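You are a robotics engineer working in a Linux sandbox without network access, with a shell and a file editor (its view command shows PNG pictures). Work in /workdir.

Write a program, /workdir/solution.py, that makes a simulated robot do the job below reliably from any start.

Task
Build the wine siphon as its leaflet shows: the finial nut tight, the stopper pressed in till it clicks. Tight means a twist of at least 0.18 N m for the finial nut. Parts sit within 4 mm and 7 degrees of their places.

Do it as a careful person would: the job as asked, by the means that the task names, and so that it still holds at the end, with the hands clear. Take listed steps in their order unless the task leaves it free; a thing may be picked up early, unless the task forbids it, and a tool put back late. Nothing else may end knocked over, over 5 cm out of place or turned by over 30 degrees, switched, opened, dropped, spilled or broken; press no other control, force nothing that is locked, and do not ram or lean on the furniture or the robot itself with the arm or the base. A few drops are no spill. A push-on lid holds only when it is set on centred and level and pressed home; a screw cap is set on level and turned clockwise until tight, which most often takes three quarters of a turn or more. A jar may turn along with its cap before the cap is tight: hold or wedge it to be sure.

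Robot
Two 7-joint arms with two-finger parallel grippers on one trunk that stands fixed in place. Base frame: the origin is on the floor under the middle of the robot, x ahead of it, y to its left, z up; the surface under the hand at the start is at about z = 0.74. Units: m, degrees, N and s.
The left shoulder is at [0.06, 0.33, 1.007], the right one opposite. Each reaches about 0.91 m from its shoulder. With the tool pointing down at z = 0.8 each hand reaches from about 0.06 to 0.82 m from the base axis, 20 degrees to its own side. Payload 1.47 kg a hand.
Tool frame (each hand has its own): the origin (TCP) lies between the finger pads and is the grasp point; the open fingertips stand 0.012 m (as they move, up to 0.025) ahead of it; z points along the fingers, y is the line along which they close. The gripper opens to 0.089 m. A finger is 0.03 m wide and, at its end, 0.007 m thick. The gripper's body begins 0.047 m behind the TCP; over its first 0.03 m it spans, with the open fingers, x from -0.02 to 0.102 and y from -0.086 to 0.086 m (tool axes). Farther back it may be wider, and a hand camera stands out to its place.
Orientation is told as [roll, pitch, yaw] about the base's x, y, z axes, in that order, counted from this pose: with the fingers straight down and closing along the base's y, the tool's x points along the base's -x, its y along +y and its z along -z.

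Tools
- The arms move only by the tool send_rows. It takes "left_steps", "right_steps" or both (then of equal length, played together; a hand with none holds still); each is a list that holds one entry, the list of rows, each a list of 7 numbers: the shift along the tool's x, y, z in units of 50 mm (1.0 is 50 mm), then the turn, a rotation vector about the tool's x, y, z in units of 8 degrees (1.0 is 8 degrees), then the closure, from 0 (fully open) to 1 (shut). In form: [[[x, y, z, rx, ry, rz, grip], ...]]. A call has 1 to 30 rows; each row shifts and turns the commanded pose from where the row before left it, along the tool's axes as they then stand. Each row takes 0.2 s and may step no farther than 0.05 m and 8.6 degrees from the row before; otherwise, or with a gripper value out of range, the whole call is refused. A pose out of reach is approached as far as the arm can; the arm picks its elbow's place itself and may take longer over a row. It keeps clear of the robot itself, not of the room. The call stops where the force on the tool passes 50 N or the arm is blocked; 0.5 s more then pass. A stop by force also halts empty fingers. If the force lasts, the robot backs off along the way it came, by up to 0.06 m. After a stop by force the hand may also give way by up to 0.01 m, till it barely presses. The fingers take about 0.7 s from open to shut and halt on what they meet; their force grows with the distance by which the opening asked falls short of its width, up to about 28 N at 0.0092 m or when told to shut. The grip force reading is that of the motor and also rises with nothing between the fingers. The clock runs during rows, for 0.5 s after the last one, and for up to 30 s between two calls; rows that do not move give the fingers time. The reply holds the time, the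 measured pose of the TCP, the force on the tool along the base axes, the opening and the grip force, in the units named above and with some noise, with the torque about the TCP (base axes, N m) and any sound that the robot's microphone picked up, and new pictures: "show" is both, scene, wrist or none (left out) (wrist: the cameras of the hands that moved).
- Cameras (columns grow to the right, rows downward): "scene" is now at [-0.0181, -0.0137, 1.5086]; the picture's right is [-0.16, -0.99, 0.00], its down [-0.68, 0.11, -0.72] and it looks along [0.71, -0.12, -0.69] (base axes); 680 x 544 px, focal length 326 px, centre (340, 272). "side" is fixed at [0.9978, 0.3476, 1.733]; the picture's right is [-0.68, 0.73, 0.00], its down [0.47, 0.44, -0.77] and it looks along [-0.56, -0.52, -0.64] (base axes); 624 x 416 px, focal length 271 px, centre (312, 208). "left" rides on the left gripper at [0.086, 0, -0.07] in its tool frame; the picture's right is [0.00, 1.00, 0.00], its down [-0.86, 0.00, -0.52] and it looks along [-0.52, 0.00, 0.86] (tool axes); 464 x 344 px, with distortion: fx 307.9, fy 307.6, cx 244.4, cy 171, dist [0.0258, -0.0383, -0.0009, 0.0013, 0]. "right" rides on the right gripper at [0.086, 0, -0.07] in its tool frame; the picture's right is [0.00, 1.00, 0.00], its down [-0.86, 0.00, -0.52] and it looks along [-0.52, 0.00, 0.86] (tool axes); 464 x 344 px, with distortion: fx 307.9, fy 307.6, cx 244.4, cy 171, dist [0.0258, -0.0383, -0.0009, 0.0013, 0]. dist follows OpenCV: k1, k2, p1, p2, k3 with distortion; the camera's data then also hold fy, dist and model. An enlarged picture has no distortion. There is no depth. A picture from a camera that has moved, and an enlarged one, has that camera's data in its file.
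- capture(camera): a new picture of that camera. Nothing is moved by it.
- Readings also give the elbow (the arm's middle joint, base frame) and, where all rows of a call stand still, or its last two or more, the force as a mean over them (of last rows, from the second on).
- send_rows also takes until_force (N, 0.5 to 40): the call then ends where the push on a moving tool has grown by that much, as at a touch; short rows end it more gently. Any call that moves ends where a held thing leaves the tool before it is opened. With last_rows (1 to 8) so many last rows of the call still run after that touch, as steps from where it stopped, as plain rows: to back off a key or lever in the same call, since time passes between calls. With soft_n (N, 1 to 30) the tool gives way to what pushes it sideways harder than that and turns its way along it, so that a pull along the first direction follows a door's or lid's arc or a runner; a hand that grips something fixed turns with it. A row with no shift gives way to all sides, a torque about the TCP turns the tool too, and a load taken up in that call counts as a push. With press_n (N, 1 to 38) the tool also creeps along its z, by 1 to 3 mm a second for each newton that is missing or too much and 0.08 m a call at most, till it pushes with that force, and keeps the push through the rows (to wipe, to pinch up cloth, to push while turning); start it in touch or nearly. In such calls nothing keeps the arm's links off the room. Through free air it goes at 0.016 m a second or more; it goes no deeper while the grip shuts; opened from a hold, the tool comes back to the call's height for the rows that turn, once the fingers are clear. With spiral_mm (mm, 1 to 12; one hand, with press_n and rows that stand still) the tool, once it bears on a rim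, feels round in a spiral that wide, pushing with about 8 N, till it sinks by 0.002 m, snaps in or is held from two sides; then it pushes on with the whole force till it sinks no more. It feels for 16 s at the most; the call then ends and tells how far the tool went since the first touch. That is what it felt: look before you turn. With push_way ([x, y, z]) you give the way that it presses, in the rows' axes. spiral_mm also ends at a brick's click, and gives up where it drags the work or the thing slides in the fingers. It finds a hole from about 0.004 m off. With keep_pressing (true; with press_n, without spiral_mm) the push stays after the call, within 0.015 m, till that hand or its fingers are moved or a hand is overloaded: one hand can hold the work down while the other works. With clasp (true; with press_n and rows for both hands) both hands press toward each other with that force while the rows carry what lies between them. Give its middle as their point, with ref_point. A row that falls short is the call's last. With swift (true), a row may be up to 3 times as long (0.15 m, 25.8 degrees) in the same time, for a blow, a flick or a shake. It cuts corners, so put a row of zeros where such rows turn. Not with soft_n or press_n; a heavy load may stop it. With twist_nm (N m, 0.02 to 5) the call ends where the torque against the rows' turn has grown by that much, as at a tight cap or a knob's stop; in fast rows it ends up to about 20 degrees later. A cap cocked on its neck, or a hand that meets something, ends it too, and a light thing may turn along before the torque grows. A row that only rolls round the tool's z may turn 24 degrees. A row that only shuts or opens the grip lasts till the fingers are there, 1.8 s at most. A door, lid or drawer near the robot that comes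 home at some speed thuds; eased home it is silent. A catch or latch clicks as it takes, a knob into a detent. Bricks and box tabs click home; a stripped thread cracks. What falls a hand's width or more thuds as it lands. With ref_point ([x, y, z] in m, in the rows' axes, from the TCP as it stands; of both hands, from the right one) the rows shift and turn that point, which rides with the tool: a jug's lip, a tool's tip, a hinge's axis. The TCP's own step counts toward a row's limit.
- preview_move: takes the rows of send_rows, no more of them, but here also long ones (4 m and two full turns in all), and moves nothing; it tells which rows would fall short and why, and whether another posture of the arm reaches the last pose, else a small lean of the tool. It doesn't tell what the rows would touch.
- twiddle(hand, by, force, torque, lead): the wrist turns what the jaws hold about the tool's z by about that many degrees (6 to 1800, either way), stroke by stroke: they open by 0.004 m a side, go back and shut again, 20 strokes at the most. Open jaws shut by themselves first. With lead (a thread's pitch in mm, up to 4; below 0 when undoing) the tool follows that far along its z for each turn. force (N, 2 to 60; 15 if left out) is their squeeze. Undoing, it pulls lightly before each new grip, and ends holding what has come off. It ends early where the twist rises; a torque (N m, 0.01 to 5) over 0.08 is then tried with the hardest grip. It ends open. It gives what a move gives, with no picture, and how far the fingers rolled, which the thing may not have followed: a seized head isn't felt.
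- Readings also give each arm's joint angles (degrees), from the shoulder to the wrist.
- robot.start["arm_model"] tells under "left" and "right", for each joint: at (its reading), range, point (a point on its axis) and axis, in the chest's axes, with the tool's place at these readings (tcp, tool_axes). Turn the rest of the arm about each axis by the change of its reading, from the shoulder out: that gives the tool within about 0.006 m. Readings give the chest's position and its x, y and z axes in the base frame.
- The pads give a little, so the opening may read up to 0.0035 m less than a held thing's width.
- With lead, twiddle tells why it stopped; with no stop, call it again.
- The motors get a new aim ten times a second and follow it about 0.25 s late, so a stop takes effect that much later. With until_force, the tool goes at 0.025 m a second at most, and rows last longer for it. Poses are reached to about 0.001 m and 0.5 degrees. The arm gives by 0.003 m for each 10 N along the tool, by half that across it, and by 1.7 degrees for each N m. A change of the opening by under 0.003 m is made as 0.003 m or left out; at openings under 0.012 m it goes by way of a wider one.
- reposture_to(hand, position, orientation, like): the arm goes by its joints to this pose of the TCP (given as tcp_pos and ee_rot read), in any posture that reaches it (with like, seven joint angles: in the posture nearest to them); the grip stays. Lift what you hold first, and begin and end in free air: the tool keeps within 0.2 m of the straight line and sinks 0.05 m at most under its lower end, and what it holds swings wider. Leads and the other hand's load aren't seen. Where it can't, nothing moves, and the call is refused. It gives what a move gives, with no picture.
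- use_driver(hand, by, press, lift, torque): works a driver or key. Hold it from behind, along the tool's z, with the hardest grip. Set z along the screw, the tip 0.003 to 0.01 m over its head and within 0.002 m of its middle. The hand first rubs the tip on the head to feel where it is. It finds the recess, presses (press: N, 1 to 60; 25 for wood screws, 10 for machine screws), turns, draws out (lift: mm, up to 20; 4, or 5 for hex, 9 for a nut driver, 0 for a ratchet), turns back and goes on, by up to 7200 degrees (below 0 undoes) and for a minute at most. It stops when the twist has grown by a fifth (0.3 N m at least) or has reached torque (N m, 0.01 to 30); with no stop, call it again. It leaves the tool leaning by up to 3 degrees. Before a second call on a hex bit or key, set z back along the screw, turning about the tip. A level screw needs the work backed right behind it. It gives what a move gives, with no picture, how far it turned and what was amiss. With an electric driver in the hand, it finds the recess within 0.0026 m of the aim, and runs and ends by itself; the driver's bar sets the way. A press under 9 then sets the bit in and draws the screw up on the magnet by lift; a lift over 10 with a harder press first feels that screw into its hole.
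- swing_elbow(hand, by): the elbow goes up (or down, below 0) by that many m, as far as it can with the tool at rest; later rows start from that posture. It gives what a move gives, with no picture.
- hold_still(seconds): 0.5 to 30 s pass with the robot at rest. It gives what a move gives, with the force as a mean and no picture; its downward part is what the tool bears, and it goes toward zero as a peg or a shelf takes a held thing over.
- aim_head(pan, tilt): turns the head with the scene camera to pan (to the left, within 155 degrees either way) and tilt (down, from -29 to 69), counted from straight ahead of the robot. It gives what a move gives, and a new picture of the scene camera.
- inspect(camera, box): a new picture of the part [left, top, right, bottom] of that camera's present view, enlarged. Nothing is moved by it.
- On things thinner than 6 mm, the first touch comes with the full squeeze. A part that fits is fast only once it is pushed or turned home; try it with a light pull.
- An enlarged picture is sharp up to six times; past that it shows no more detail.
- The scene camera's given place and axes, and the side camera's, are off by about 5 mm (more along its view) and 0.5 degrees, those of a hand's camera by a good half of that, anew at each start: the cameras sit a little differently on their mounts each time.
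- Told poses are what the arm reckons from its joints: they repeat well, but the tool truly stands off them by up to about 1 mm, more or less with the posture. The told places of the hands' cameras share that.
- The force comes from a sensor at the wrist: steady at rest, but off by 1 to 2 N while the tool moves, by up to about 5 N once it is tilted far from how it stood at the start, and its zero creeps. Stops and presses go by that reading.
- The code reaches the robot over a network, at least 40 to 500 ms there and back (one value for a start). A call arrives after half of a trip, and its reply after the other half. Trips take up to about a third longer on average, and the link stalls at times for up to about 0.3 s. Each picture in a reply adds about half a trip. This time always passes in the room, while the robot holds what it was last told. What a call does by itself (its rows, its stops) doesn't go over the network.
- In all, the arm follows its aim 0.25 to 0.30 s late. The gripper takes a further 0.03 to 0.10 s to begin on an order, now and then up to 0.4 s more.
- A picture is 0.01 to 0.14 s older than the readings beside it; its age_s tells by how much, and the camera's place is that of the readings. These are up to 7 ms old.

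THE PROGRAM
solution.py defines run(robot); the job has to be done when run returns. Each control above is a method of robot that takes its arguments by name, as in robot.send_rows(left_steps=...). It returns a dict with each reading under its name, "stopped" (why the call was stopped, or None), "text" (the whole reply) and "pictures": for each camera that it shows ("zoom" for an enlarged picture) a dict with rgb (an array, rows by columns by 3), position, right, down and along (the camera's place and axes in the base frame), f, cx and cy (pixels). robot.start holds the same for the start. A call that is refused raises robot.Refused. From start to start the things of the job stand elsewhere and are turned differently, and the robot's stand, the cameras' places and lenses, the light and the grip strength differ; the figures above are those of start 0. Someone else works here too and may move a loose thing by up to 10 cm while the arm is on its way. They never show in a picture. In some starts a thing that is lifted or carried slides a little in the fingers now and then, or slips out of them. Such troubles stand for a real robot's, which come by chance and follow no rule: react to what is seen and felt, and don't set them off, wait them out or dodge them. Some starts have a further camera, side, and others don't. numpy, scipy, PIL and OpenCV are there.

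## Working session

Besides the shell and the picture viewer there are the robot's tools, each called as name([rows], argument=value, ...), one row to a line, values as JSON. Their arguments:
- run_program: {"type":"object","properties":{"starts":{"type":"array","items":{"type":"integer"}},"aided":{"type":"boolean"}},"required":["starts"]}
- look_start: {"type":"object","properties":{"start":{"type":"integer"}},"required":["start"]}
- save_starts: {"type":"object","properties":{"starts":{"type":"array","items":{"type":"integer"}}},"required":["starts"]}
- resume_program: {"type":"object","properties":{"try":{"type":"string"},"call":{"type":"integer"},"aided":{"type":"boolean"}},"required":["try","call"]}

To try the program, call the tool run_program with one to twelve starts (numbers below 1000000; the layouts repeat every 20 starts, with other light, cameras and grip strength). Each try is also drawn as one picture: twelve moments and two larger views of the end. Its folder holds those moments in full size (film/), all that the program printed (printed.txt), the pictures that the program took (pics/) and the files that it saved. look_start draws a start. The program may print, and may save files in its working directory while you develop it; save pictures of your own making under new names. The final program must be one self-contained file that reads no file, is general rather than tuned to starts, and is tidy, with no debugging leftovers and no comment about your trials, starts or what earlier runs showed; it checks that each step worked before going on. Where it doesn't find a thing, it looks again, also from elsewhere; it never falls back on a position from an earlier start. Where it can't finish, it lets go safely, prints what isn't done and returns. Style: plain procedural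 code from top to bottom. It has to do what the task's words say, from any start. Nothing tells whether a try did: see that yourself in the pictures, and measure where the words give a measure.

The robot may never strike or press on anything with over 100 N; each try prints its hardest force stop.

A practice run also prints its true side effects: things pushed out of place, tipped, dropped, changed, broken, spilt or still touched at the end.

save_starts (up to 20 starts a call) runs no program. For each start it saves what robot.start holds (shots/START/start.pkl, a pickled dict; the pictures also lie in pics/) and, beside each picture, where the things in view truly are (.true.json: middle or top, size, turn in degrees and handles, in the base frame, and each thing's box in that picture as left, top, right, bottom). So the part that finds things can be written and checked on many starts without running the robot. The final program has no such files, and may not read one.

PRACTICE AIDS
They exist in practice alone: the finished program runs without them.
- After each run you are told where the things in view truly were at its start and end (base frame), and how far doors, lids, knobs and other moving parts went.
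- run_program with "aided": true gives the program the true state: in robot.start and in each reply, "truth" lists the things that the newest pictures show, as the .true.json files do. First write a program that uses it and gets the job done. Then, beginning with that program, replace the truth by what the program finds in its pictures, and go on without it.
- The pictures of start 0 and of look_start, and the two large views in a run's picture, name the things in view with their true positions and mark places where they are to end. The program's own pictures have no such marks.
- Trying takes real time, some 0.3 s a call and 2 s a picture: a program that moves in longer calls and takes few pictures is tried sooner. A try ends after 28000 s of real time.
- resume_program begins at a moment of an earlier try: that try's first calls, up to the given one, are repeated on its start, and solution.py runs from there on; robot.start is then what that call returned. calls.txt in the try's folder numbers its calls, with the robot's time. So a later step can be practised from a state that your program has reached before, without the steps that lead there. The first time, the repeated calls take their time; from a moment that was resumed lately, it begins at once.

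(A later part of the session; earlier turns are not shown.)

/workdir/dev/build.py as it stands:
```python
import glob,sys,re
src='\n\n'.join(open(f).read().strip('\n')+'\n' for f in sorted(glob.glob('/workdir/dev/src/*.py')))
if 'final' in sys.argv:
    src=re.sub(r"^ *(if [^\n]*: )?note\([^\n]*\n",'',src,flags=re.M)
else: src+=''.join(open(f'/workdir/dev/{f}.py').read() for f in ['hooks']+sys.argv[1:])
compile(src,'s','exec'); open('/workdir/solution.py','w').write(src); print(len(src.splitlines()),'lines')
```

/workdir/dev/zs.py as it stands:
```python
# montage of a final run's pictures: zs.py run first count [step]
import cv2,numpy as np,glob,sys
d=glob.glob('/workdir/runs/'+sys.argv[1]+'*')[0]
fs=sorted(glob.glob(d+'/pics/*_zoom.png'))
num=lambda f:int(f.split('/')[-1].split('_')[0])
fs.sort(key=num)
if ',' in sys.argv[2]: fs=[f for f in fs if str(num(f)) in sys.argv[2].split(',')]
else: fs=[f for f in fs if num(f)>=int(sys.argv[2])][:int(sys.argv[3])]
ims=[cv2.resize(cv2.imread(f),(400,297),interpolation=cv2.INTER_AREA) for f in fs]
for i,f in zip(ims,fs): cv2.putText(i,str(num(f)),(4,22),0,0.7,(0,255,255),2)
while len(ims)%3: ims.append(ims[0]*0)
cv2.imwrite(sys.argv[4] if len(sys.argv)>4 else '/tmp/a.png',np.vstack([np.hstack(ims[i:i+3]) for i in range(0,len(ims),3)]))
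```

View /tmp/a.png

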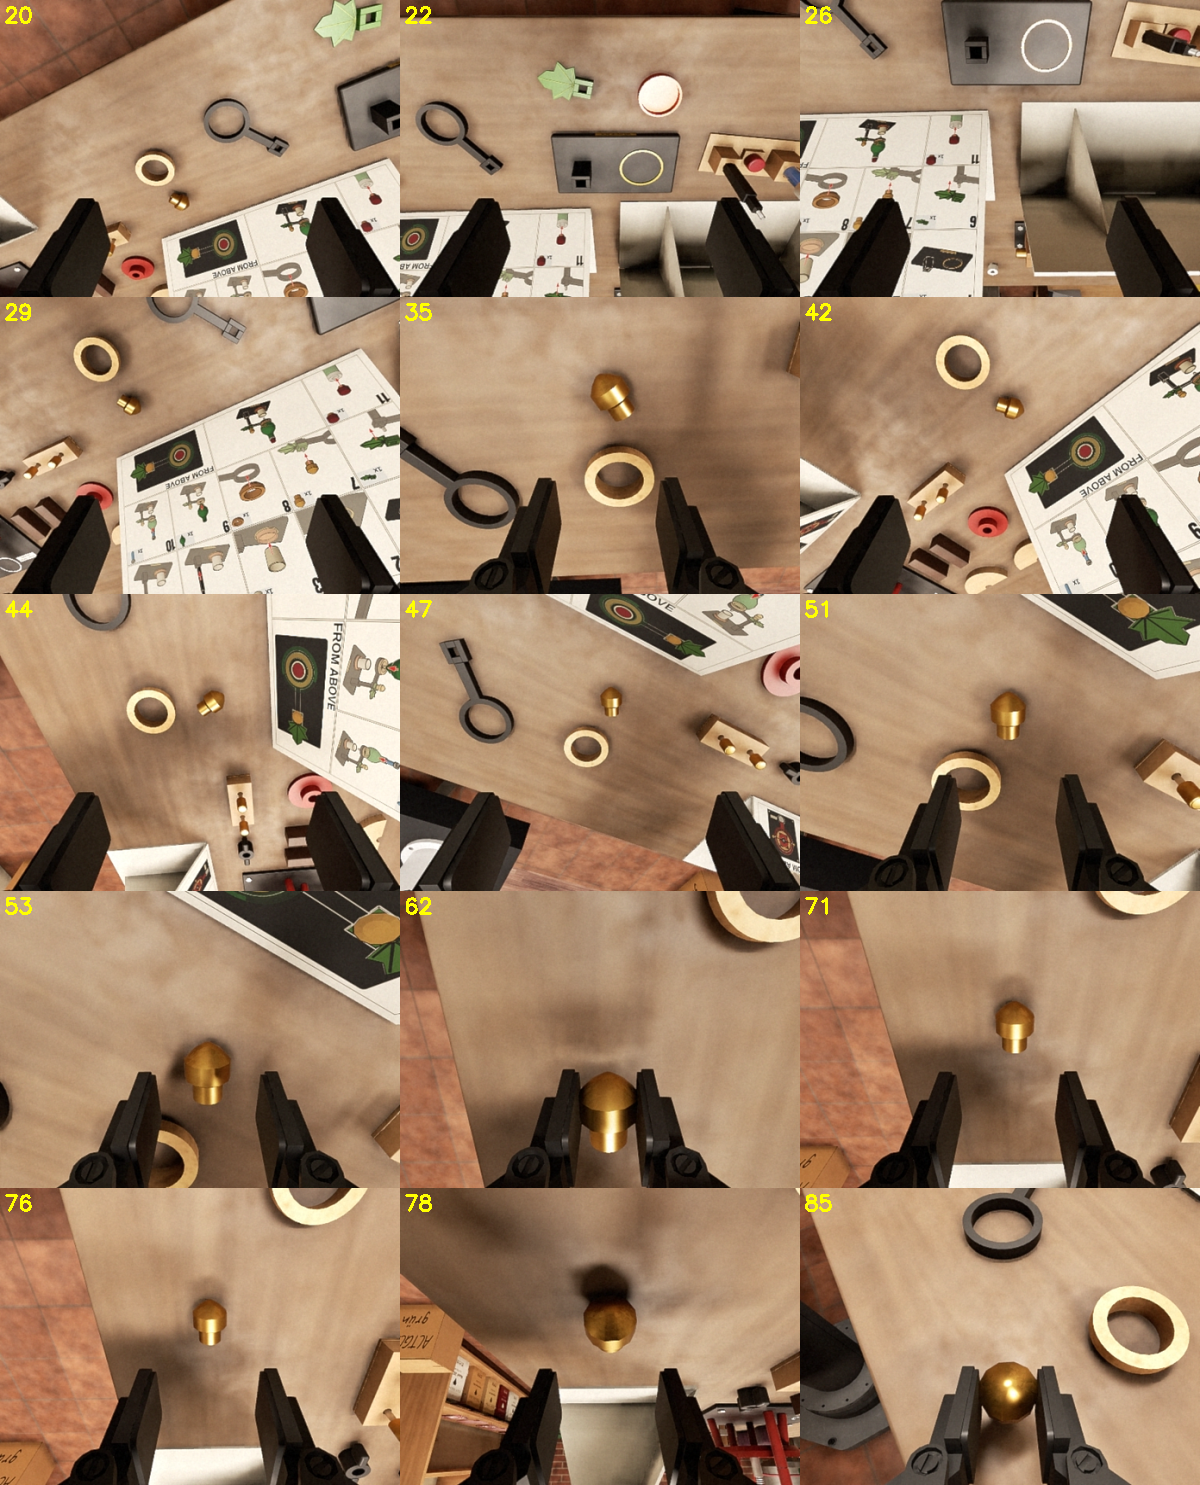

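```bash
cd /workdir/dev; python3 zs.py 031_start410 121 12
```

```text
(no output)
```

View /tmp/a.png

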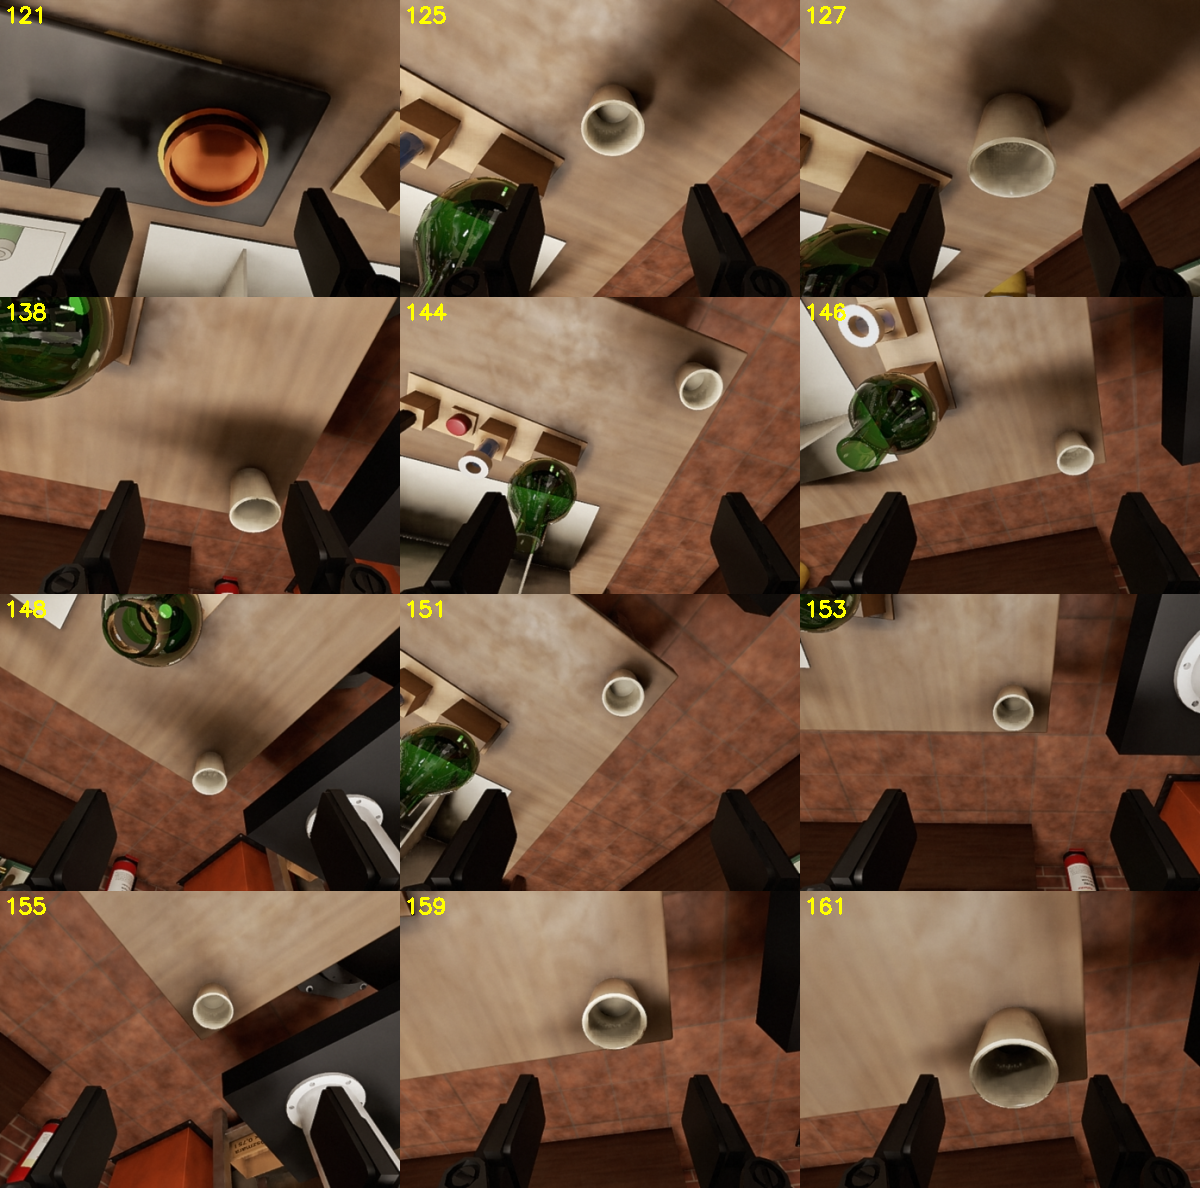

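```bash
cd /workdir/dev; python3 build.py; grep -E "find nut|refit nut|fallen nut|true err nut" ../runs/032_start410/log.txt ../runs/032_start401/log.txt | cut -c12-200 | awk 'NR<=7 || (/401/ && ++n<=9)'
```

```text
1905 lines
_start410/log.txt:  49.3 L8 find nut [[0.71, 0.38], [0.69, 0.36], [0.57, 0.24]] [ 0.4992 -0.4594  0.7532]
_start410/log.txt:  86.2 L9 refit nut 0.27 [ 2.1 -0.4  0. ] [  0.    0.  -16.4]
_start410/log.txt:  86.2 L9       true err nut [4.2 0.6 0.2] tilt 90.0 90
_start410/log.txt: 106.8 L12 fallen nut [(1.43, [0.511, -0.47, 0.753], 90), (1.43, [0.511, -0.47, 0.753], 90)] [0.25]
_start410/log.txt: 125.7 L13 refit nut 0.7 [0.3 0.1 0. ] [-0.  -0.  -0.3]
_start410/log.txt: 125.7 L13       true err nut [-0.5 -0.   0.2] tilt 90.0 90
_start410/log.txt: 128.7 L14 refit nut 0.68 [-0.4 -0.1  0. ] [-0.  -0.   0.1]
_start401/log.txt:  42.0 L8 find nut [[1.0, 0.64], [0.83, 0.46], [0.74, 0.44]] [ 0.611  -0.3508  0.7532]
_start401/log.txt:  77.7 L9 refit nut 0.72 [0.9 1.8 0. ] [-0.   0.  -0.5]
_start401/log.txt:  77.7 L9       true err nut [0.4 0.9 0.2] tilt 90.0 90
_start401/log.txt:  82.3 L10 refit nut 0.19 [ 3.9 -6.8  0. ] [ 0.  -0.   5.5]
_start401/log.txt:  82.3 L10       true err nut [60.4  5.9 -0.8] tilt 90.0 90
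_start401/log.txt: 101.4 L13 fallen nut [(1.44, [0.572, -0.363, 0.753], 90), (1.44, [0.572, -0.363, 0.753], 90)] [0.25]
_start401/log.txt: 119.8 L16 fallen nut [(1.49, [0.573, -0.363, 0.753], 90), (1.49, [0.573, -0.363, 0.753], 90)] [0.25]
_start401/log.txt: 139.4 L17 refit nut 0.69 [0.4 0.4 0. ] [-0.  0. -1.]
_start401/log.txt: 139.4 L17       true err nut [-0.   1.6 -0.7] tilt 90.1 90
```

run_program(starts=[413,414,415,416,417,418,419,420,425,426,445,446], aided=true)

```text
start 413: the program ran to its end; ended at 839 s after 344 calls; force stops 0; side effects: none; picture: runs/033_start413/film.png
truly, at the start (base frame, m): copper drip dish middle [0.517, -0.016, 0.747], turned -135.0 degrees; stoneware tasting cup middle [0.497, 0.148, 0.764], turned -34.0 degrees; square iron post middle [0.653, 0.145, 0.813], turned -92.0 degrees; ring arm middle [0.673, -0.293, 0.746], turned -61.0 degrees; iron vine leaf middle [0.514, -0.2, 0.746], turned 18.0 degrees; cork ring middle [0.497, -0.337, 0.749], turned 166.0 degrees; siphon flask middle [0.658, 0.32, 0.823], turned 88.0 degrees; ice tube middle [0.656, 0.24, 0.786], turned 88.0 degrees; finial nut middle [0.601, -0.182, 0.753], turned -174.0 degrees; tube stopper middle [0.654, 0.193, 0.757], turned 88.0 degrees; siphon foot middle [0.63, -0.04, 0.768], turned -90.0 degrees; parts holder middle [0.656, 0.238, 0.768], turned -92.0 degrees
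truly, at the end (base frame, m): copper drip dish middle [0.63, 0.0, 0.763], turned -135.0 degrees; stoneware tasting cup middle [0.63, 0.001, 0.784], turned -35.0 degrees; square iron post middle [0.63, -0.089, 0.824], turned -90.0 degrees; ring arm middle [0.63, -0.033, 0.863], turned -91.0 degrees; iron vine leaf middle [0.628, -0.114, 0.876], turned -91.0 degrees; cork ring middle [0.63, 0.0, 0.87], turned -164.0 degrees; siphon flask middle [0.629, 0.0, 0.906], turned 60.0 degrees; ice tube middle [0.629, -0.001, 0.954], turned 45.0 degrees; finial nut middle [0.629, -0.088, 0.899], turned -76.0 degrees; tube stopper middle [0.628, -0.001, 0.998], turned 120.0 degrees
The siphon is built.

start 414: the program ran to its end; ended at 918 s after 352 calls; force stops 0; side effects: none; picture: runs/033_start414/film.png
truly, at the start (base frame, m): copper drip dish middle [0.461, 0.216, 0.747], turned 92.0 degrees; stoneware tasting cup middle [0.48, 0.339, 0.764], turned -66.0 degrees; square iron post middle [0.591, 0.2, 0.813], turned -92.0 degrees; ring arm middle [0.52, -0.224, 0.746], turned -20.0 degrees; iron vine leaf middle [0.466, 0.07, 0.746], turned 98.0 degrees; cork ring middle [0.632, -0.37, 0.749], turned -119.0 degrees; siphon flask middle [0.597, 0.375, 0.823], turned 88.0 degrees; ice tube middle [0.594, 0.295, 0.786], turned 88.0 degrees; finial nut middle [0.442, -0.363, 0.753], turned -45.0 degrees; tube stopper middle [0.592, 0.248, 0.757], turned 88.0 degrees; siphon foot middle [0.58, 0.06, 0.768], turned -90.0 degrees; parts holder middle [0.594, 0.292, 0.768], turned -92.0 degrees; siphon leaflet middle [0.811, -0.189, 0.873], turned -94.0 degrees; tap leaflet middle [0.761, 0.28, 0.873], turned 90.0 degrees
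truly, at the end (base frame, m): copper drip dish middle [0.581, 0.099, 0.763], turned 92.0 degrees; stoneware tasting cup middle [0.58, 0.099, 0.784], turned -81.0 degrees; square iron post middle [0.58, 0.011, 0.824], turned -90.0 degrees; ring arm middle [0.58, 0.066, 0.863], turned -90.0 degrees; iron vine leaf middle [0.579, -0.014, 0.876], turned -90.0 degrees; cork ring middle [0.58, 0.099, 0.87], turned -120.0 degrees; siphon flask middle [0.58, 0.098, 0.906], turned 81.0 degrees; ice tube middle [0.579, 0.098, 0.954], turned 75.0 degrees; finial nut middle [0.58, 0.012, 0.899], turned -149.0 degrees; tube stopper middle [0.579, 0.099, 0.998], turned 89.0 degrees; parts holder middle [0.594, 0.292, 0.768], turned -92.0 degrees; basket pin middle [0.635, -0.52, 0.769], turned 90.0 degrees; pin block middle [0.635, -0.495, 0.751], turned 90.0 degrees
The siphon is built.

start 415: the program ran to its end; ended at 811 s after 309 calls; force stops 0; side effects: none; picture: runs/033_start415/film.png
truly, at the start (base frame, m): copper drip dish middle [0.405, 0.076, 0.747], turned -122.0 degrees; stoneware tasting cup middle [0.383, 0.193, 0.764], turned -143.0 degrees; square iron post middle [0.482, 0.25, 0.813], turned -104.0 degrees; ring arm middle [0.539, -0.19, 0.746], turned 83.0 degrees; iron vine leaf middle [0.384, -0.239, 0.746], turned 172.0 degrees; cork ring middle [0.434, -0.412, 0.749], turned -177.0 degrees; siphon flask middle [0.525, 0.42, 0.823], turned 76.0 degrees; ice tube middle [0.505, 0.342, 0.786], turned 76.0 degrees; finial nut middle [0.439, -0.103, 0.753], turned -84.0 degrees; tube stopper middle [0.494, 0.297, 0.757], turned 76.0 degrees; parts holder middle [0.505, 0.34, 0.768], turned -104.0 degrees; siphon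 foot middle [0.53, 0.06, 0.768], turned -90.0 degrees; siphon leaflet middle [0.748, -0.187, 0.873], turned -78.0 degrees; tap leaflet middle [0.711, 0.28, 0.873], turned 90.0 degrees; basket pin middle [0.585, -0.47, 0.769], turned 90.0 degrees
truly, at the end (base frame, m): copper drip dish middle [0.531, 0.1, 0.763], turned -120.0 degrees; stoneware tasting cup middle [0.529, 0.1, 0.784], turned -142.0 degrees; square iron post middle [0.53, 0.011, 0.824], turned -90.0 degrees; ring arm middle [0.53, 0.066, 0.863], turned -90.0 degrees; iron vine leaf middle [0.53, -0.014, 0.876], turned -90.0 degrees; cork ring middle [0.531, 0.1, 0.87], turned -149.0 degrees; siphon flask middle [0.532, 0.1, 0.906], turned 56.0 degrees; ice tube middle [0.531, 0.099, 0.954], turned 75.0 degrees; finial nut middle [0.53, 0.012, 0.899], turned -90.0 degrees; tube stopper middle [0.531, 0.1, 0.998], turned 60.0 degrees; parts holder middle [0.505, 0.34, 0.768], turned -104.0 degrees; basket pin middle [0.585, -0.47, 0.769], turned 90.0 degrees; basket pin middle [0.585, -0.52, 0.769], turned 90.0 degrees; pin block middle [0.585, -0.495, 0.751], turned 90.0 degrees; spindle wing nut middle [0.585, -0.62, 0.752], turned 90.0 degrees
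The siphon is built.

start 416: the program ran to its end; ended at 782 s after 325 calls; force stops 0; side effects: none; picture: runs/033_start416/film.png
truly, at the start (base frame, m): copper drip dish middle [0.365, 0.308, 0.747], turned -164.0 degrees; stoneware tasting cup middle [0.343, -0.078, 0.764], turned -164.0 degrees; square iron post middle [0.474, 0.147, 0.813], turned -95.0 degrees; ring arm middle [0.468, -0.331, 0.746], turned -158.0 degrees; iron vine leaf middle [0.352, 0.113, 0.746], turned -160.0 degrees; cork ring middle [0.405, -0.202, 0.749], turned -134.0 degrees; siphon flask middle [0.49, 0.322, 0.823], turned 85.0 degrees; ice tube middle [0.483, 0.242, 0.786], turned 85.0 degrees; finial nut middle [0.326, -0.248, 0.753], turned 46.0 degrees; tube stopper middle [0.479, 0.195, 0.757], turned 85.0 degrees; parts holder middle [0.483, 0.24, 0.768], turned -95.0 degrees; tap leaflet middle [0.661, 0.18, 0.873], turned 90.0 degrees; siphon foot middle [0.48, -0.04, 0.768], turned -90.0 degrees; siphon leaflet middle [0.694, -0.277, 0.873], turned -101.0 degrees
truly, at the end (base frame, m): copper drip dish middle [0.48, 0.0, 0.763], turned -165.0 degrees; stoneware tasting cup middle [0.48, 0.0, 0.784], turned -164.0 degrees; square iron post middle [0.48, -0.089, 0.824], turned -90.0 degrees; ring arm middle [0.48, -0.034, 0.863], turned -90.0 degrees; iron vine leaf middle [0.479, -0.114, 0.876], turned -90.0 degrees; siphon flask middle [0.48, 0.0, 0.906], turned 61.0 degrees; ice tube middle [0.48, 0.0, 0.954], turned 75.0 degrees; finial nut middle [0.48, -0.088, 0.899], turned -94.0 degrees; tube stopper middle [0.48, 0.0, 0.998], turned 45.0 degrees; parts holder middle [0.482, 0.24, 0.768], turned -95.0 degrees; basket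 pin middle [0.535, -0.57, 0.769], turned 90.0 degrees; basket pin middle [0.535, -0.62, 0.769], turned 90.0 degrees; pin block middle [0.535, -0.595, 0.751], turned 90.0 degrees
The siphon is built.

start 417: the program ran to its end; ended at 995 s after 344 calls; force stops 0; side effects: none; picture: runs/033_start417/film.png
truly, at the start (base frame, m): copper drip dish middle [0.407, 0.07, 0.747], turned 99.0 degrees; stoneware tasting cup middle [0.437, 0.168, 0.764], turned -171.0 degrees; square iron post middle [0.53, 0.117, 0.813], turned -104.0 degrees; ring arm middle [0.561, -0.294, 0.746], turned 54.0 degrees; iron vine leaf middle [0.447, -0.047, 0.746], turned -161.0 degrees; cork ring middle [0.457, -0.52, 0.749], turned -35.0 degrees; siphon flask middle [0.572, 0.287, 0.823], turned 76.0 degrees; ice tube middle [0.553, 0.209, 0.786], turned 76.0 degrees; finial nut middle [0.484, -0.168, 0.753], turned 179.0 degrees; tube stopper middle [0.542, 0.163, 0.757], turned 76.0 degrees; siphon foot middle [0.58, -0.09, 0.768], turned -90.0 degrees; parts holder middle [0.552, 0.207, 0.768], turned -104.0 degrees; siphon leaflet middle [0.784, -0.332, 0.873], turned -92.0 degrees
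truly, at the end (base frame, m): copper drip dish middle [0.579, -0.051, 0.763], turned 100.0 degrees; stoneware tasting cup middle [0.579, -0.051, 0.784], turned -170.0 degrees; square iron post middle [0.58, -0.139, 0.824], turned -90.0 degrees; ring arm middle [0.581, -0.084, 0.863], turned -91.0 degrees; iron vine leaf middle [0.58, -0.164, 0.876], turned -91.0 degrees; cork ring middle [0.58, -0.05, 0.87], turned -4.0 degrees; siphon flask middle [0.581, -0.051, 0.906], turned 31.0 degrees; ice tube middle [0.581, -0.051, 0.954], turned 45.0 degrees; finial nut middle [0.58, -0.138, 0.899], turned -70.0 degrees; tube stopper middle [0.581, -0.051, 0.998], turned 75.0 degrees; parts holder middle [0.552, 0.207, 0.768], turned -104.0 degrees
The siphon is built.

start 418: the program ran to its end; ended at 738 s after 306 calls; force stops 0; side effects: none; picture: runs/033_start418/film.png
truly, at the start (base frame, m): copper drip dish middle [0.507, -0.02, 0.747], turned 36.0 degrees; stoneware tasting cup middle [0.512, 0.402, 0.764], turned -108.0 degrees; square iron post middle [0.615, 0.211, 0.813], turned -87.0 degrees; ring arm middle [0.605, -0.218, 0.746], turned -124.0 degrees; iron vine leaf middle [0.541, 0.097, 0.746], turned -98.0 degrees; cork ring middle [0.615, -0.357, 0.749], turned 39.0 degrees; siphon flask middle [0.607, 0.386, 0.823], turned 93.0 degrees; ice tube middle [0.61, 0.306, 0.786], turned 93.0 degrees; finial nut middle [0.495, -0.157, 0.753], turned -96.0 degrees; tube stopper middle [0.613, 0.259, 0.757], turned 93.0 degrees; siphon foot middle [0.68, 0.01, 0.768], turned -90.0 degrees; parts holder middle [0.61, 0.303, 0.768], turned -87.0 degrees
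truly, at the end (base frame, m): copper drip dish middle [0.681, 0.05, 0.763], turned 36.0 degrees; stoneware tasting cup middle [0.68, 0.05, 0.784], turned -139.0 degrees; square iron post middle [0.68, -0.039, 0.824], turned -90.0 degrees; ring arm middle [0.68, 0.017, 0.863], turned -90.0 degrees; iron vine leaf middle [0.679, -0.064, 0.876], turned -91.0 degrees; cork ring middle [0.68, 0.051, 0.87], turned 39.0 degrees; siphon flask middle [0.679, 0.05, 0.906], turned 135.0 degrees; ice tube middle [0.68, 0.05, 0.954], turned 60.0 degrees; finial nut middle [0.68, -0.038, 0.899], turned 137.0 degrees; tube stopper middle [0.679, 0.05, 0.998], turned 150.0 degrees; parts holder middle [0.61, 0.303, 0.768], turned -87.0 degrees
The siphon is built.

start 419: the program ran to its end; ended at 820 s after 327 calls; force stops 0; side effects: none; picture: runs/033_start419/film.png
truly, at the start (base frame, m): copper drip dish middle [0.382, -0.051, 0.747], turned -32.0 degrees; stoneware tasting cup middle [0.405, 0.109, 0.764], turned 43.0 degrees; square iron post middle [0.505, 0.199, 0.813], turned -94.0 degrees; ring arm middle [0.47, -0.285, 0.746], turned 179.0 degrees; iron vine leaf middle [0.398, -0.165, 0.746], turned 106.0 degrees; cork ring middle [0.436, -0.456, 0.749], turned -21.0 degrees; siphon flask middle [0.518, 0.374, 0.823], turned 86.0 degrees; ice tube middle [0.512, 0.294, 0.786], turned 86.0 degrees; finial nut middle [0.587, -0.361, 0.753], turned 161.0 degrees; tube stopper middle [0.508, 0.247, 0.757], turned 86.0 degrees; parts holder middle [0.512, 0.291, 0.768], turned -94.0 degrees; siphon foot middle [0.53, 0.01, 0.768], turned -90.0 degrees; tap leaflet middle [0.711, 0.23, 0.873], turned 90.0 degrees; siphon leaflet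 middle [0.754, -0.229, 0.873], turned -97.0 degrees; basket pin middle [0.585, -0.52, 0.769], turned 90.0 degrees
truly, at the end (base frame, m): copper drip dish middle [0.531, 0.05, 0.763], turned -32.0 degrees; stoneware tasting cup middle [0.53, 0.05, 0.784], turned 43.0 degrees; square iron post middle [0.53, -0.039, 0.824], turned -90.0 degrees; ring arm middle [0.531, 0.017, 0.863], turned -90.0 degrees; iron vine leaf middle [0.53, -0.064, 0.876], turned -90.0 degrees; siphon flask middle [0.531, 0.049, 0.906], turned 76.0 degrees; ice tube middle [0.53, 0.05, 0.954], turned 75.0 degrees; finial nut middle [0.53, -0.038, 0.899], turned 9.0 degrees; tube stopper middle [0.53, 0.051, 0.998], turned 74.0 degrees; parts holder middle [0.512, 0.291, 0.768], turned -94.0 degrees; basket pin middle [0.585, -0.52, 0.769], turned 90.0 degrees; basket pin middle [0.585, -0.57, 0.769], turned 90.0 degrees; pin block middle [0.585, -0.545, 0.751], turned 90.0 degrees
The siphon is built.

start 420: the program ran to its end; ended at 836 s after 316 calls; force stops 0; side effects: none; picture: runs/033_start420/film.png
truly, at the start (base frame, m): copper drip dish middle [0.495, -0.07, 0.747], turned -24.0 degrees; stoneware tasting cup middle [0.498, 0.073, 0.764], turned 38.0 degrees; square iron post middle [0.633, 0.108, 0.813], turned -96.0 degrees; ring arm middle [0.644, -0.285, 0.746], turned 11.0 degrees; iron vine leaf middle [0.508, -0.331, 0.746], turned 18.0 degrees; cork ring middle [0.671, -0.467, 0.749], turned -94.0 degrees; siphon flask middle [0.65, 0.282, 0.823], turned 84.0 degrees; ice tube middle [0.642, 0.202, 0.786], turned 84.0 degrees; finial nut middle [0.503, -0.183, 0.753], turned -90.0 degrees; tube stopper middle [0.637, 0.156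, 0.757], turned 84.0 degrees; siphon foot middle [0.63, -0.09, 0.768], turned -90.0 degrees; parts holder middle [0.642, 0.2, 0.768], turned -96.0 degrees; siphon leaflet middle [0.844, -0.341, 0.873], turned -86.0 degrees; tap leaflet middle [0.811, 0.13, 0.873], turned 90.0 degrees
truly, at the end (base frame, m): copper drip dish middle [0.631, -0.049, 0.763], turned -24.0 degrees; stoneware tasting cup middle [0.631, -0.049, 0.784], turned 38.0 degrees; square iron post middle [0.63, -0.139, 0.824], turned -90.0 degrees; ring arm middle [0.631, -0.083, 0.863], turned -90.0 degrees; iron vine leaf middle [0.63, -0.164, 0.876], turned -91.0 degrees; cork ring middle [0.632, -0.05, 0.87], turned -92.0 degrees; siphon flask middle [0.632, -0.051, 0.906], turned 31.0 degrees; ice tube middle [0.631, -0.051, 0.954], turned 44.0 degrees; finial nut middle [0.63, -0.138, 0.899], turned -107.0 degrees; tube stopper middle [0.631, -0.05, 0.998], turned -1.0 degrees
The siphon is built.

start 425: the program ran to its end; ended at 903 s after 325 calls; force stops 0; side effects: none; picture: runs/033_start425/film.png
truly, at the start (base frame, m): copper drip dish middle [0.537, 0.154, 0.747], turned -25.0 degrees; stoneware tasting cup middle [0.534, 0.268, 0.764], turned 179.0 degrees; square iron post middle [0.698, 0.052, 0.813], turned -89.0 degrees; ring arm middle [0.615, -0.289, 0.746], turned -84.0 degrees; iron vine leaf middle [0.571, 0.061, 0.746], turned 166.0 degrees; cork ring middle [0.582, -0.523, 0.749], turned 50.0 degrees; siphon flask middle [0.695, 0.227, 0.823], turned 91.0 degrees; ice tube middle [0.696, 0.147, 0.786], turned 91.0 degrees; finial nut middle [0.548, -0.398, 0.753], turned -71.0 degrees; tube stopper middle [0.697, 0.1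, 0.757], turned 91.0 degrees; siphon foot middle [0.68, -0.09, 0.768], turned -90.0 degrees; siphon leaflet middle [0.879, -0.321, 0.873], turned -97.0 degrees; parts holder middle [0.696, 0.144, 0.768], turned -89.0 degrees; basket pin middle [0.735, -0.62, 0.769], turned 90.0 degrees
truly, at the end (base frame, m): copper drip dish middle [0.68, -0.049, 0.763], turned -41.0 degrees; stoneware tasting cup middle [0.679, -0.05, 0.784], turned 149.0 degrees; square iron post middle [0.68, -0.139, 0.824], turned -90.0 degrees; ring arm middle [0.68, -0.083, 0.863], turned -91.0 degrees; iron vine leaf middle [0.679, -0.164, 0.876], turned -91.0 degrees; cork ring middle [0.68, -0.05, 0.87], turned 53.0 degrees; siphon flask middle [0.68, -0.051, 0.906], turned 45.0 degrees; ice tube middle [0.681, -0.052, 0.954], turned 120.0 degrees; finial nut middle [0.68, -0.138, 0.899], turned -106.0 degrees; tube stopper middle [0.681, -0.051, 0.998], turned 119.0 degrees
The siphon is built.

start 426: the program ran to its end; ended at 817 s after 334 calls; force stops 0; side effects: none; picture: runs/033_start426/film.png
truly, at the start (base frame, m): copper drip dish middle [0.564, -0.093, 0.747], turned 139.0 degrees; stoneware tasting cup middle [0.546, 0.088, 0.764], turned -152.0 degrees; square iron post middle [0.665, 0.106, 0.813], turned -98.0 degrees; ring arm middle [0.71, -0.474, 0.746], turned -24.0 degrees; iron vine leaf middle [0.587, -0.281, 0.746], turned 91.0 degrees; cork ring middle [0.741, -0.278, 0.749], turned -59.0 degrees; siphon flask middle [0.688, 0.279, 0.823], turned 82.0 degrees; ice tube middle [0.678, 0.2, 0.786], turned 82.0 degrees; finial nut middle [0.645, -0.379, 0.753], turned 23.0 degrees; tube stopper middle [0.672, 0.154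, 0.757], turned 82.0 degrees; siphon foot middle [0.68, -0.09, 0.768], turned -90.0 degrees
truly, at the end (base frame, m): copper drip dish middle [0.68, -0.05, 0.763], turned 139.0 degrees; stoneware tasting cup middle [0.679, -0.049, 0.784], turned -151.0 degrees; square iron post middle [0.68, -0.139, 0.824], turned -90.0 degrees; ring arm middle [0.68, -0.083, 0.863], turned -90.0 degrees; iron vine leaf middle [0.68, -0.164, 0.876], turned -90.0 degrees; cork ring middle [0.68, -0.05, 0.87], turned -74.0 degrees; siphon flask middle [0.681, -0.05, 0.906], turned 30.0 degrees; ice tube middle [0.68, -0.051, 0.954], turned 120.0 degrees; finial nut middle [0.68, -0.138, 0.899], turned 31.0 degrees; tube stopper middle [0.68, -0.05, 0.998], turned 135.0 degrees
The siphon is built.

start 445: the program ran to its end; ended at 774 s after 329 calls; force stops 0; side effects: none; picture: runs/033_start445/film.png
truly, at the start (base frame, m): copper drip dish middle [0.537, 0.154, 0.747], turned -25.0 degrees; stoneware tasting cup middle [0.534, 0.268, 0.764], turned 179.0 degrees; square iron post middle [0.698, 0.052, 0.813], turned -89.0 degrees; ring arm middle [0.615, -0.289, 0.746], turned -84.0 degrees; iron vine leaf middle [0.571, 0.061, 0.746], turned 166.0 degrees; cork ring middle [0.582, -0.523, 0.749], turned 50.0 degrees; siphon flask middle [0.695, 0.227, 0.823], turned 91.0 degrees; ice tube middle [0.696, 0.147, 0.786], turned 91.0 degrees; finial nut middle [0.548, -0.398, 0.753], turned -71.0 degrees; tube stopper middle [0.697, 0.1, 0.757], turned 91.0 degrees
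truly, at the end (base frame, m): copper drip dish middle [0.681, -0.049, 0.763], turned -40.0 degrees; stoneware tasting cup middle [0.68, -0.051, 0.784], turned 150.0 degrees; square iron post middle [0.68, -0.139, 0.824], turned -90.0 degrees; ring arm middle [0.681, -0.083, 0.863], turned -91.0 degrees; iron vine leaf middle [0.679, -0.164, 0.876], turned -91.0 degrees; cork ring middle [0.68, -0.049, 0.87], turned 5.0 degrees; siphon flask middle [0.681, -0.05, 0.906], turned 46.0 degrees; ice tube middle [0.681, -0.05, 0.954], turned 120.0 degrees; finial nut middle [0.68, -0.138, 0.899], turned -105.0 degrees; tube stopper middle [0.681, -0.049, 0.998], turned 120.0 degrees
The siphon is built.

start 446: the program ran to its end; ended at 793 s after 308 calls; force stops 0; side effects: none; picture: runs/033_start446/film.png
truly, at the start (base frame, m): copper drip dish middle [0.564, -0.093, 0.747], turned 139.0 degrees; stoneware tasting cup middle [0.546, 0.088, 0.764], turned -152.0 degrees; square iron post middle [0.665, 0.106, 0.813], turned -98.0 degrees; ring arm middle [0.71, -0.474, 0.746], turned -24.0 degrees; iron vine leaf middle [0.587, -0.281, 0.746], turned 91.0 degrees; cork ring middle [0.741, -0.278, 0.749], turned -59.0 degrees; siphon flask middle [0.688, 0.279, 0.823], turned 82.0 degrees; ice tube middle [0.678, 0.2, 0.786], turned 82.0 degrees; finial nut middle [0.645, -0.379, 0.753], turned 23.0 degrees; tube stopper middle [0.672, 0.154, 0.757], turned 82.0 degrees; siphon foot middle [0.68, -0.09, 0.768], turned -90.0 degrees
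truly, at the end (base frame, m): copper drip dish middle [0.68, -0.049, 0.763], turned 138.0 degrees; stoneware tasting cup middle [0.679, -0.049, 0.784], turned -151.0 degrees; square iron post middle [0.68, -0.139, 0.824], turned -90.0 degrees; ring arm middle [0.68, -0.083, 0.863], turned -91.0 degrees; iron vine leaf middle [0.679, -0.164, 0.876], turned -91.0 degrees; cork ring middle [0.68, -0.05, 0.87], turned -73.0 degrees; siphon flask middle [0.68, -0.05, 0.906], turned 30.0 degrees; ice tube middle [0.679, -0.05, 0.954], turned 121.0 degrees; finial nut middle [0.679, -0.138, 0.899], turned 18.0 degrees; tube stopper middle [0.679, -0.049, 0.998], turned 134.0 degrees
The siphon is built.
```

```bash
cd /workdir/dev; ls; ls keep; ls ../runs | tail -30; wc -l src/*.py
```

```text
build.py
cal004.pkl
collect.py
common.py
ed.py
fall.sh
gather.py
hooks.py
inject.py
keep
lg.py
lib0.py
lib1.py
lint.py
m_finger.py
m_foot.py
m_foot2.py
m_more.py
m_parts.py
meas.py
mkworld.py
mont.py
pm.py
rect.py
replay.py
s_sheet.py
samples.py
sched.py
src
st.py
t1.py
t2.py
t3.py
t_axis.py
t_bare.py
t_bias.py
t_cal.py
t_cal2.py
t_cen.py
t_col.py
t_col2.py
t_det.py
t_end.py
t_fall.py
t_find2.py
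t_fit.py
t_for.py
t_held.py
t_held2.py
t_plan.py
t_plan2.py
t_seg.py
t_stud.py
top.py
tr.py
vs.py
wm.py
x_jam.py
zs.py
final_022.py
final_025.py
final_031.py
src_016
src_018
src_019
src_020
src_021
src_023
src_024
src_025
src_026
src_030
031_start401
031_start402
031_start403
031_start404
031_start405
031_start406
031_start407
031_start408
031_start409
031_start410
031_start411
031_start412
032_start401
032_start402
032_start405
032_start407
032_start409
032_start410
033_start413
033_start414
033_start415
033_start416
033_start417
033_start418
033_start419
033_start420
033_start425
033_start426
033_start445
033_start446
   69 src/00_head.py
  163 src/10_shapes.py
  176 src/20_vision.py
  405 src/25_find.py
  110 src/30_motion.py
  208 src/40_plan.py
  701 src/50_steps.py
 1832 total
```

```bash
cd /workdir/dev; cp -r src keep/src_033; grep -E "TROUBLE|STOP|rock|drag" ../runs/033*/log.txt | cut -c1-220 | head -40; python3 lint.py; awk 'length>120' src/*.py | head
```

```text
../runs/033_start413/log.txt: 364.5 L43 TROUBLE nut the nut is not where it should be
../runs/033_start413/log.txt: 586.6 L53 STOP twiddle the twist at the wrist rose to the torque asked for
../runs/033_start414/log.txt: 269.7 L29 STOP send_rows stopped in row 4 (right hand): the held thing left the tool; the commanded pose is now the measured one
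../runs/033_start414/log.txt: 271.3 L29 TROUBLE arm the right hand was stopped: stopped in row 4 (right hand): the held thing left the tool; the commanded pose is now the measured one
../runs/033_start414/log.txt: 363.3 L39 STOP send_rows stopped in row 9 (left hand): the held thing left the tool; the commanded pose is now the measured one
../runs/033_start414/log.txt: 366.0 L39 TROUBLE leaf the left hand was stopped: stopped in row 9 (left hand): the held thing left the tool; the commanded pose is now the measured one
../runs/033_start414/log.txt: 647.4 L51 STOP twiddle the twist at the wrist rose to the torque asked for
../runs/033_start415/log.txt: 538.4 L41 STOP twiddle the twist at the wrist rose to the torque asked for
../runs/033_start416/log.txt: 549.3 L45 STOP twiddle the twist at the wrist rose to the torque asked for
../runs/033_start417/log.txt: 313.8 L32 TROUBLE arm the arm is not where it should be
../runs/033_start417/log.txt: 686.9 L52 STOP twiddle the twist at the wrist rose to the torque asked for
../runs/033_start418/log.txt: 486.4 L41 STOP twiddle the twist at the wrist rose to the torque asked for
../runs/033_start419/log.txt:  85.6 L10 TROUBLE nut the nut is not where it should be
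../runs/033_start419/log.txt: 564.2 L49 STOP twiddle the twist at the wrist rose to the torque asked for
../runs/033_start420/log.txt: 547.3 L41 STOP twiddle the twist at the wrist rose to the torque asked for
../runs/033_start425/log.txt: 582.8 L41 STOP twiddle the twist at the wrist rose to the torque asked for
../runs/033_start426/log.txt: 129.8 L14 TROUBLE dish the dish is not where it should be
../runs/033_start426/log.txt: 566.5 L49 STOP twiddle the twist at the wrist rose to the torque asked for
../runs/033_start445/log.txt: 203.4 L24 TROUBLE post the hand touched something on its way to the post
../runs/033_start445/log.txt: 519.5 L43 STOP twiddle the twist at the wrist rose to the torque asked for
../runs/033_start446/log.txt: 537.4 L41 STOP twiddle the twist at the wrist rose to the torque asked for
unused top []
    note('find', name, [np.round(r[:2], 2).tolist() for r in sorted(results, key=lambda r: -r[0])[:3]], where[:3, 3].round(4))
    note('fallen', name, [(round(float(r[0]), 2), centre_of(name, r[1]).round(3).tolist(), round(tilt_of(r[1]))) for r in sorted(results, key=lambda r: -r[0])[:2]], [round(float(r[0]), 2) for r in results[:len(guesses)]])
    note('refit', name, round(share, 2), ((carry(where, about) - carry(PLACES[name], about)) * 1000).round(1), Rotation.from_matrix(where[:3, :3] @ PLACES[name][:3, :3].T).as_rotvec(degrees=True).round(1))
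                note('plan', name, hand, plan.grasp.round(3), plan.release.round(3), (plan.spot * 1000).round(1), plan.grip.point, plan.grip.opening)
    note('gripped', name, gap, (stance_error(hand, stance) * [1000, 1000, 1000, 1, 1]).round(1), reading(hand, 'joint angles').round(), reading(hand, 'elbow').round(2))
        note('twiddle', rolled, stopped, reading(hand, 'finger_gap'), ((arm['stance'] - start) * [1000, 1000, 1000, 1, 1]).round(1))
    note('press', (reading(hand, 'wrist_force') - calm).round(1), (stance_error(hand, start) * [1000, 1000, 1000, 1, 1]).round(1), clicked())
        note('sits', name, round(max(share, far_share), 2), ((PLACES[name] - expected)[:3, 3] * 1000).round(1), round(angle_between(PLACES[name][:3, 2], [0, 0, 1]), 1), in_seat(name))
```

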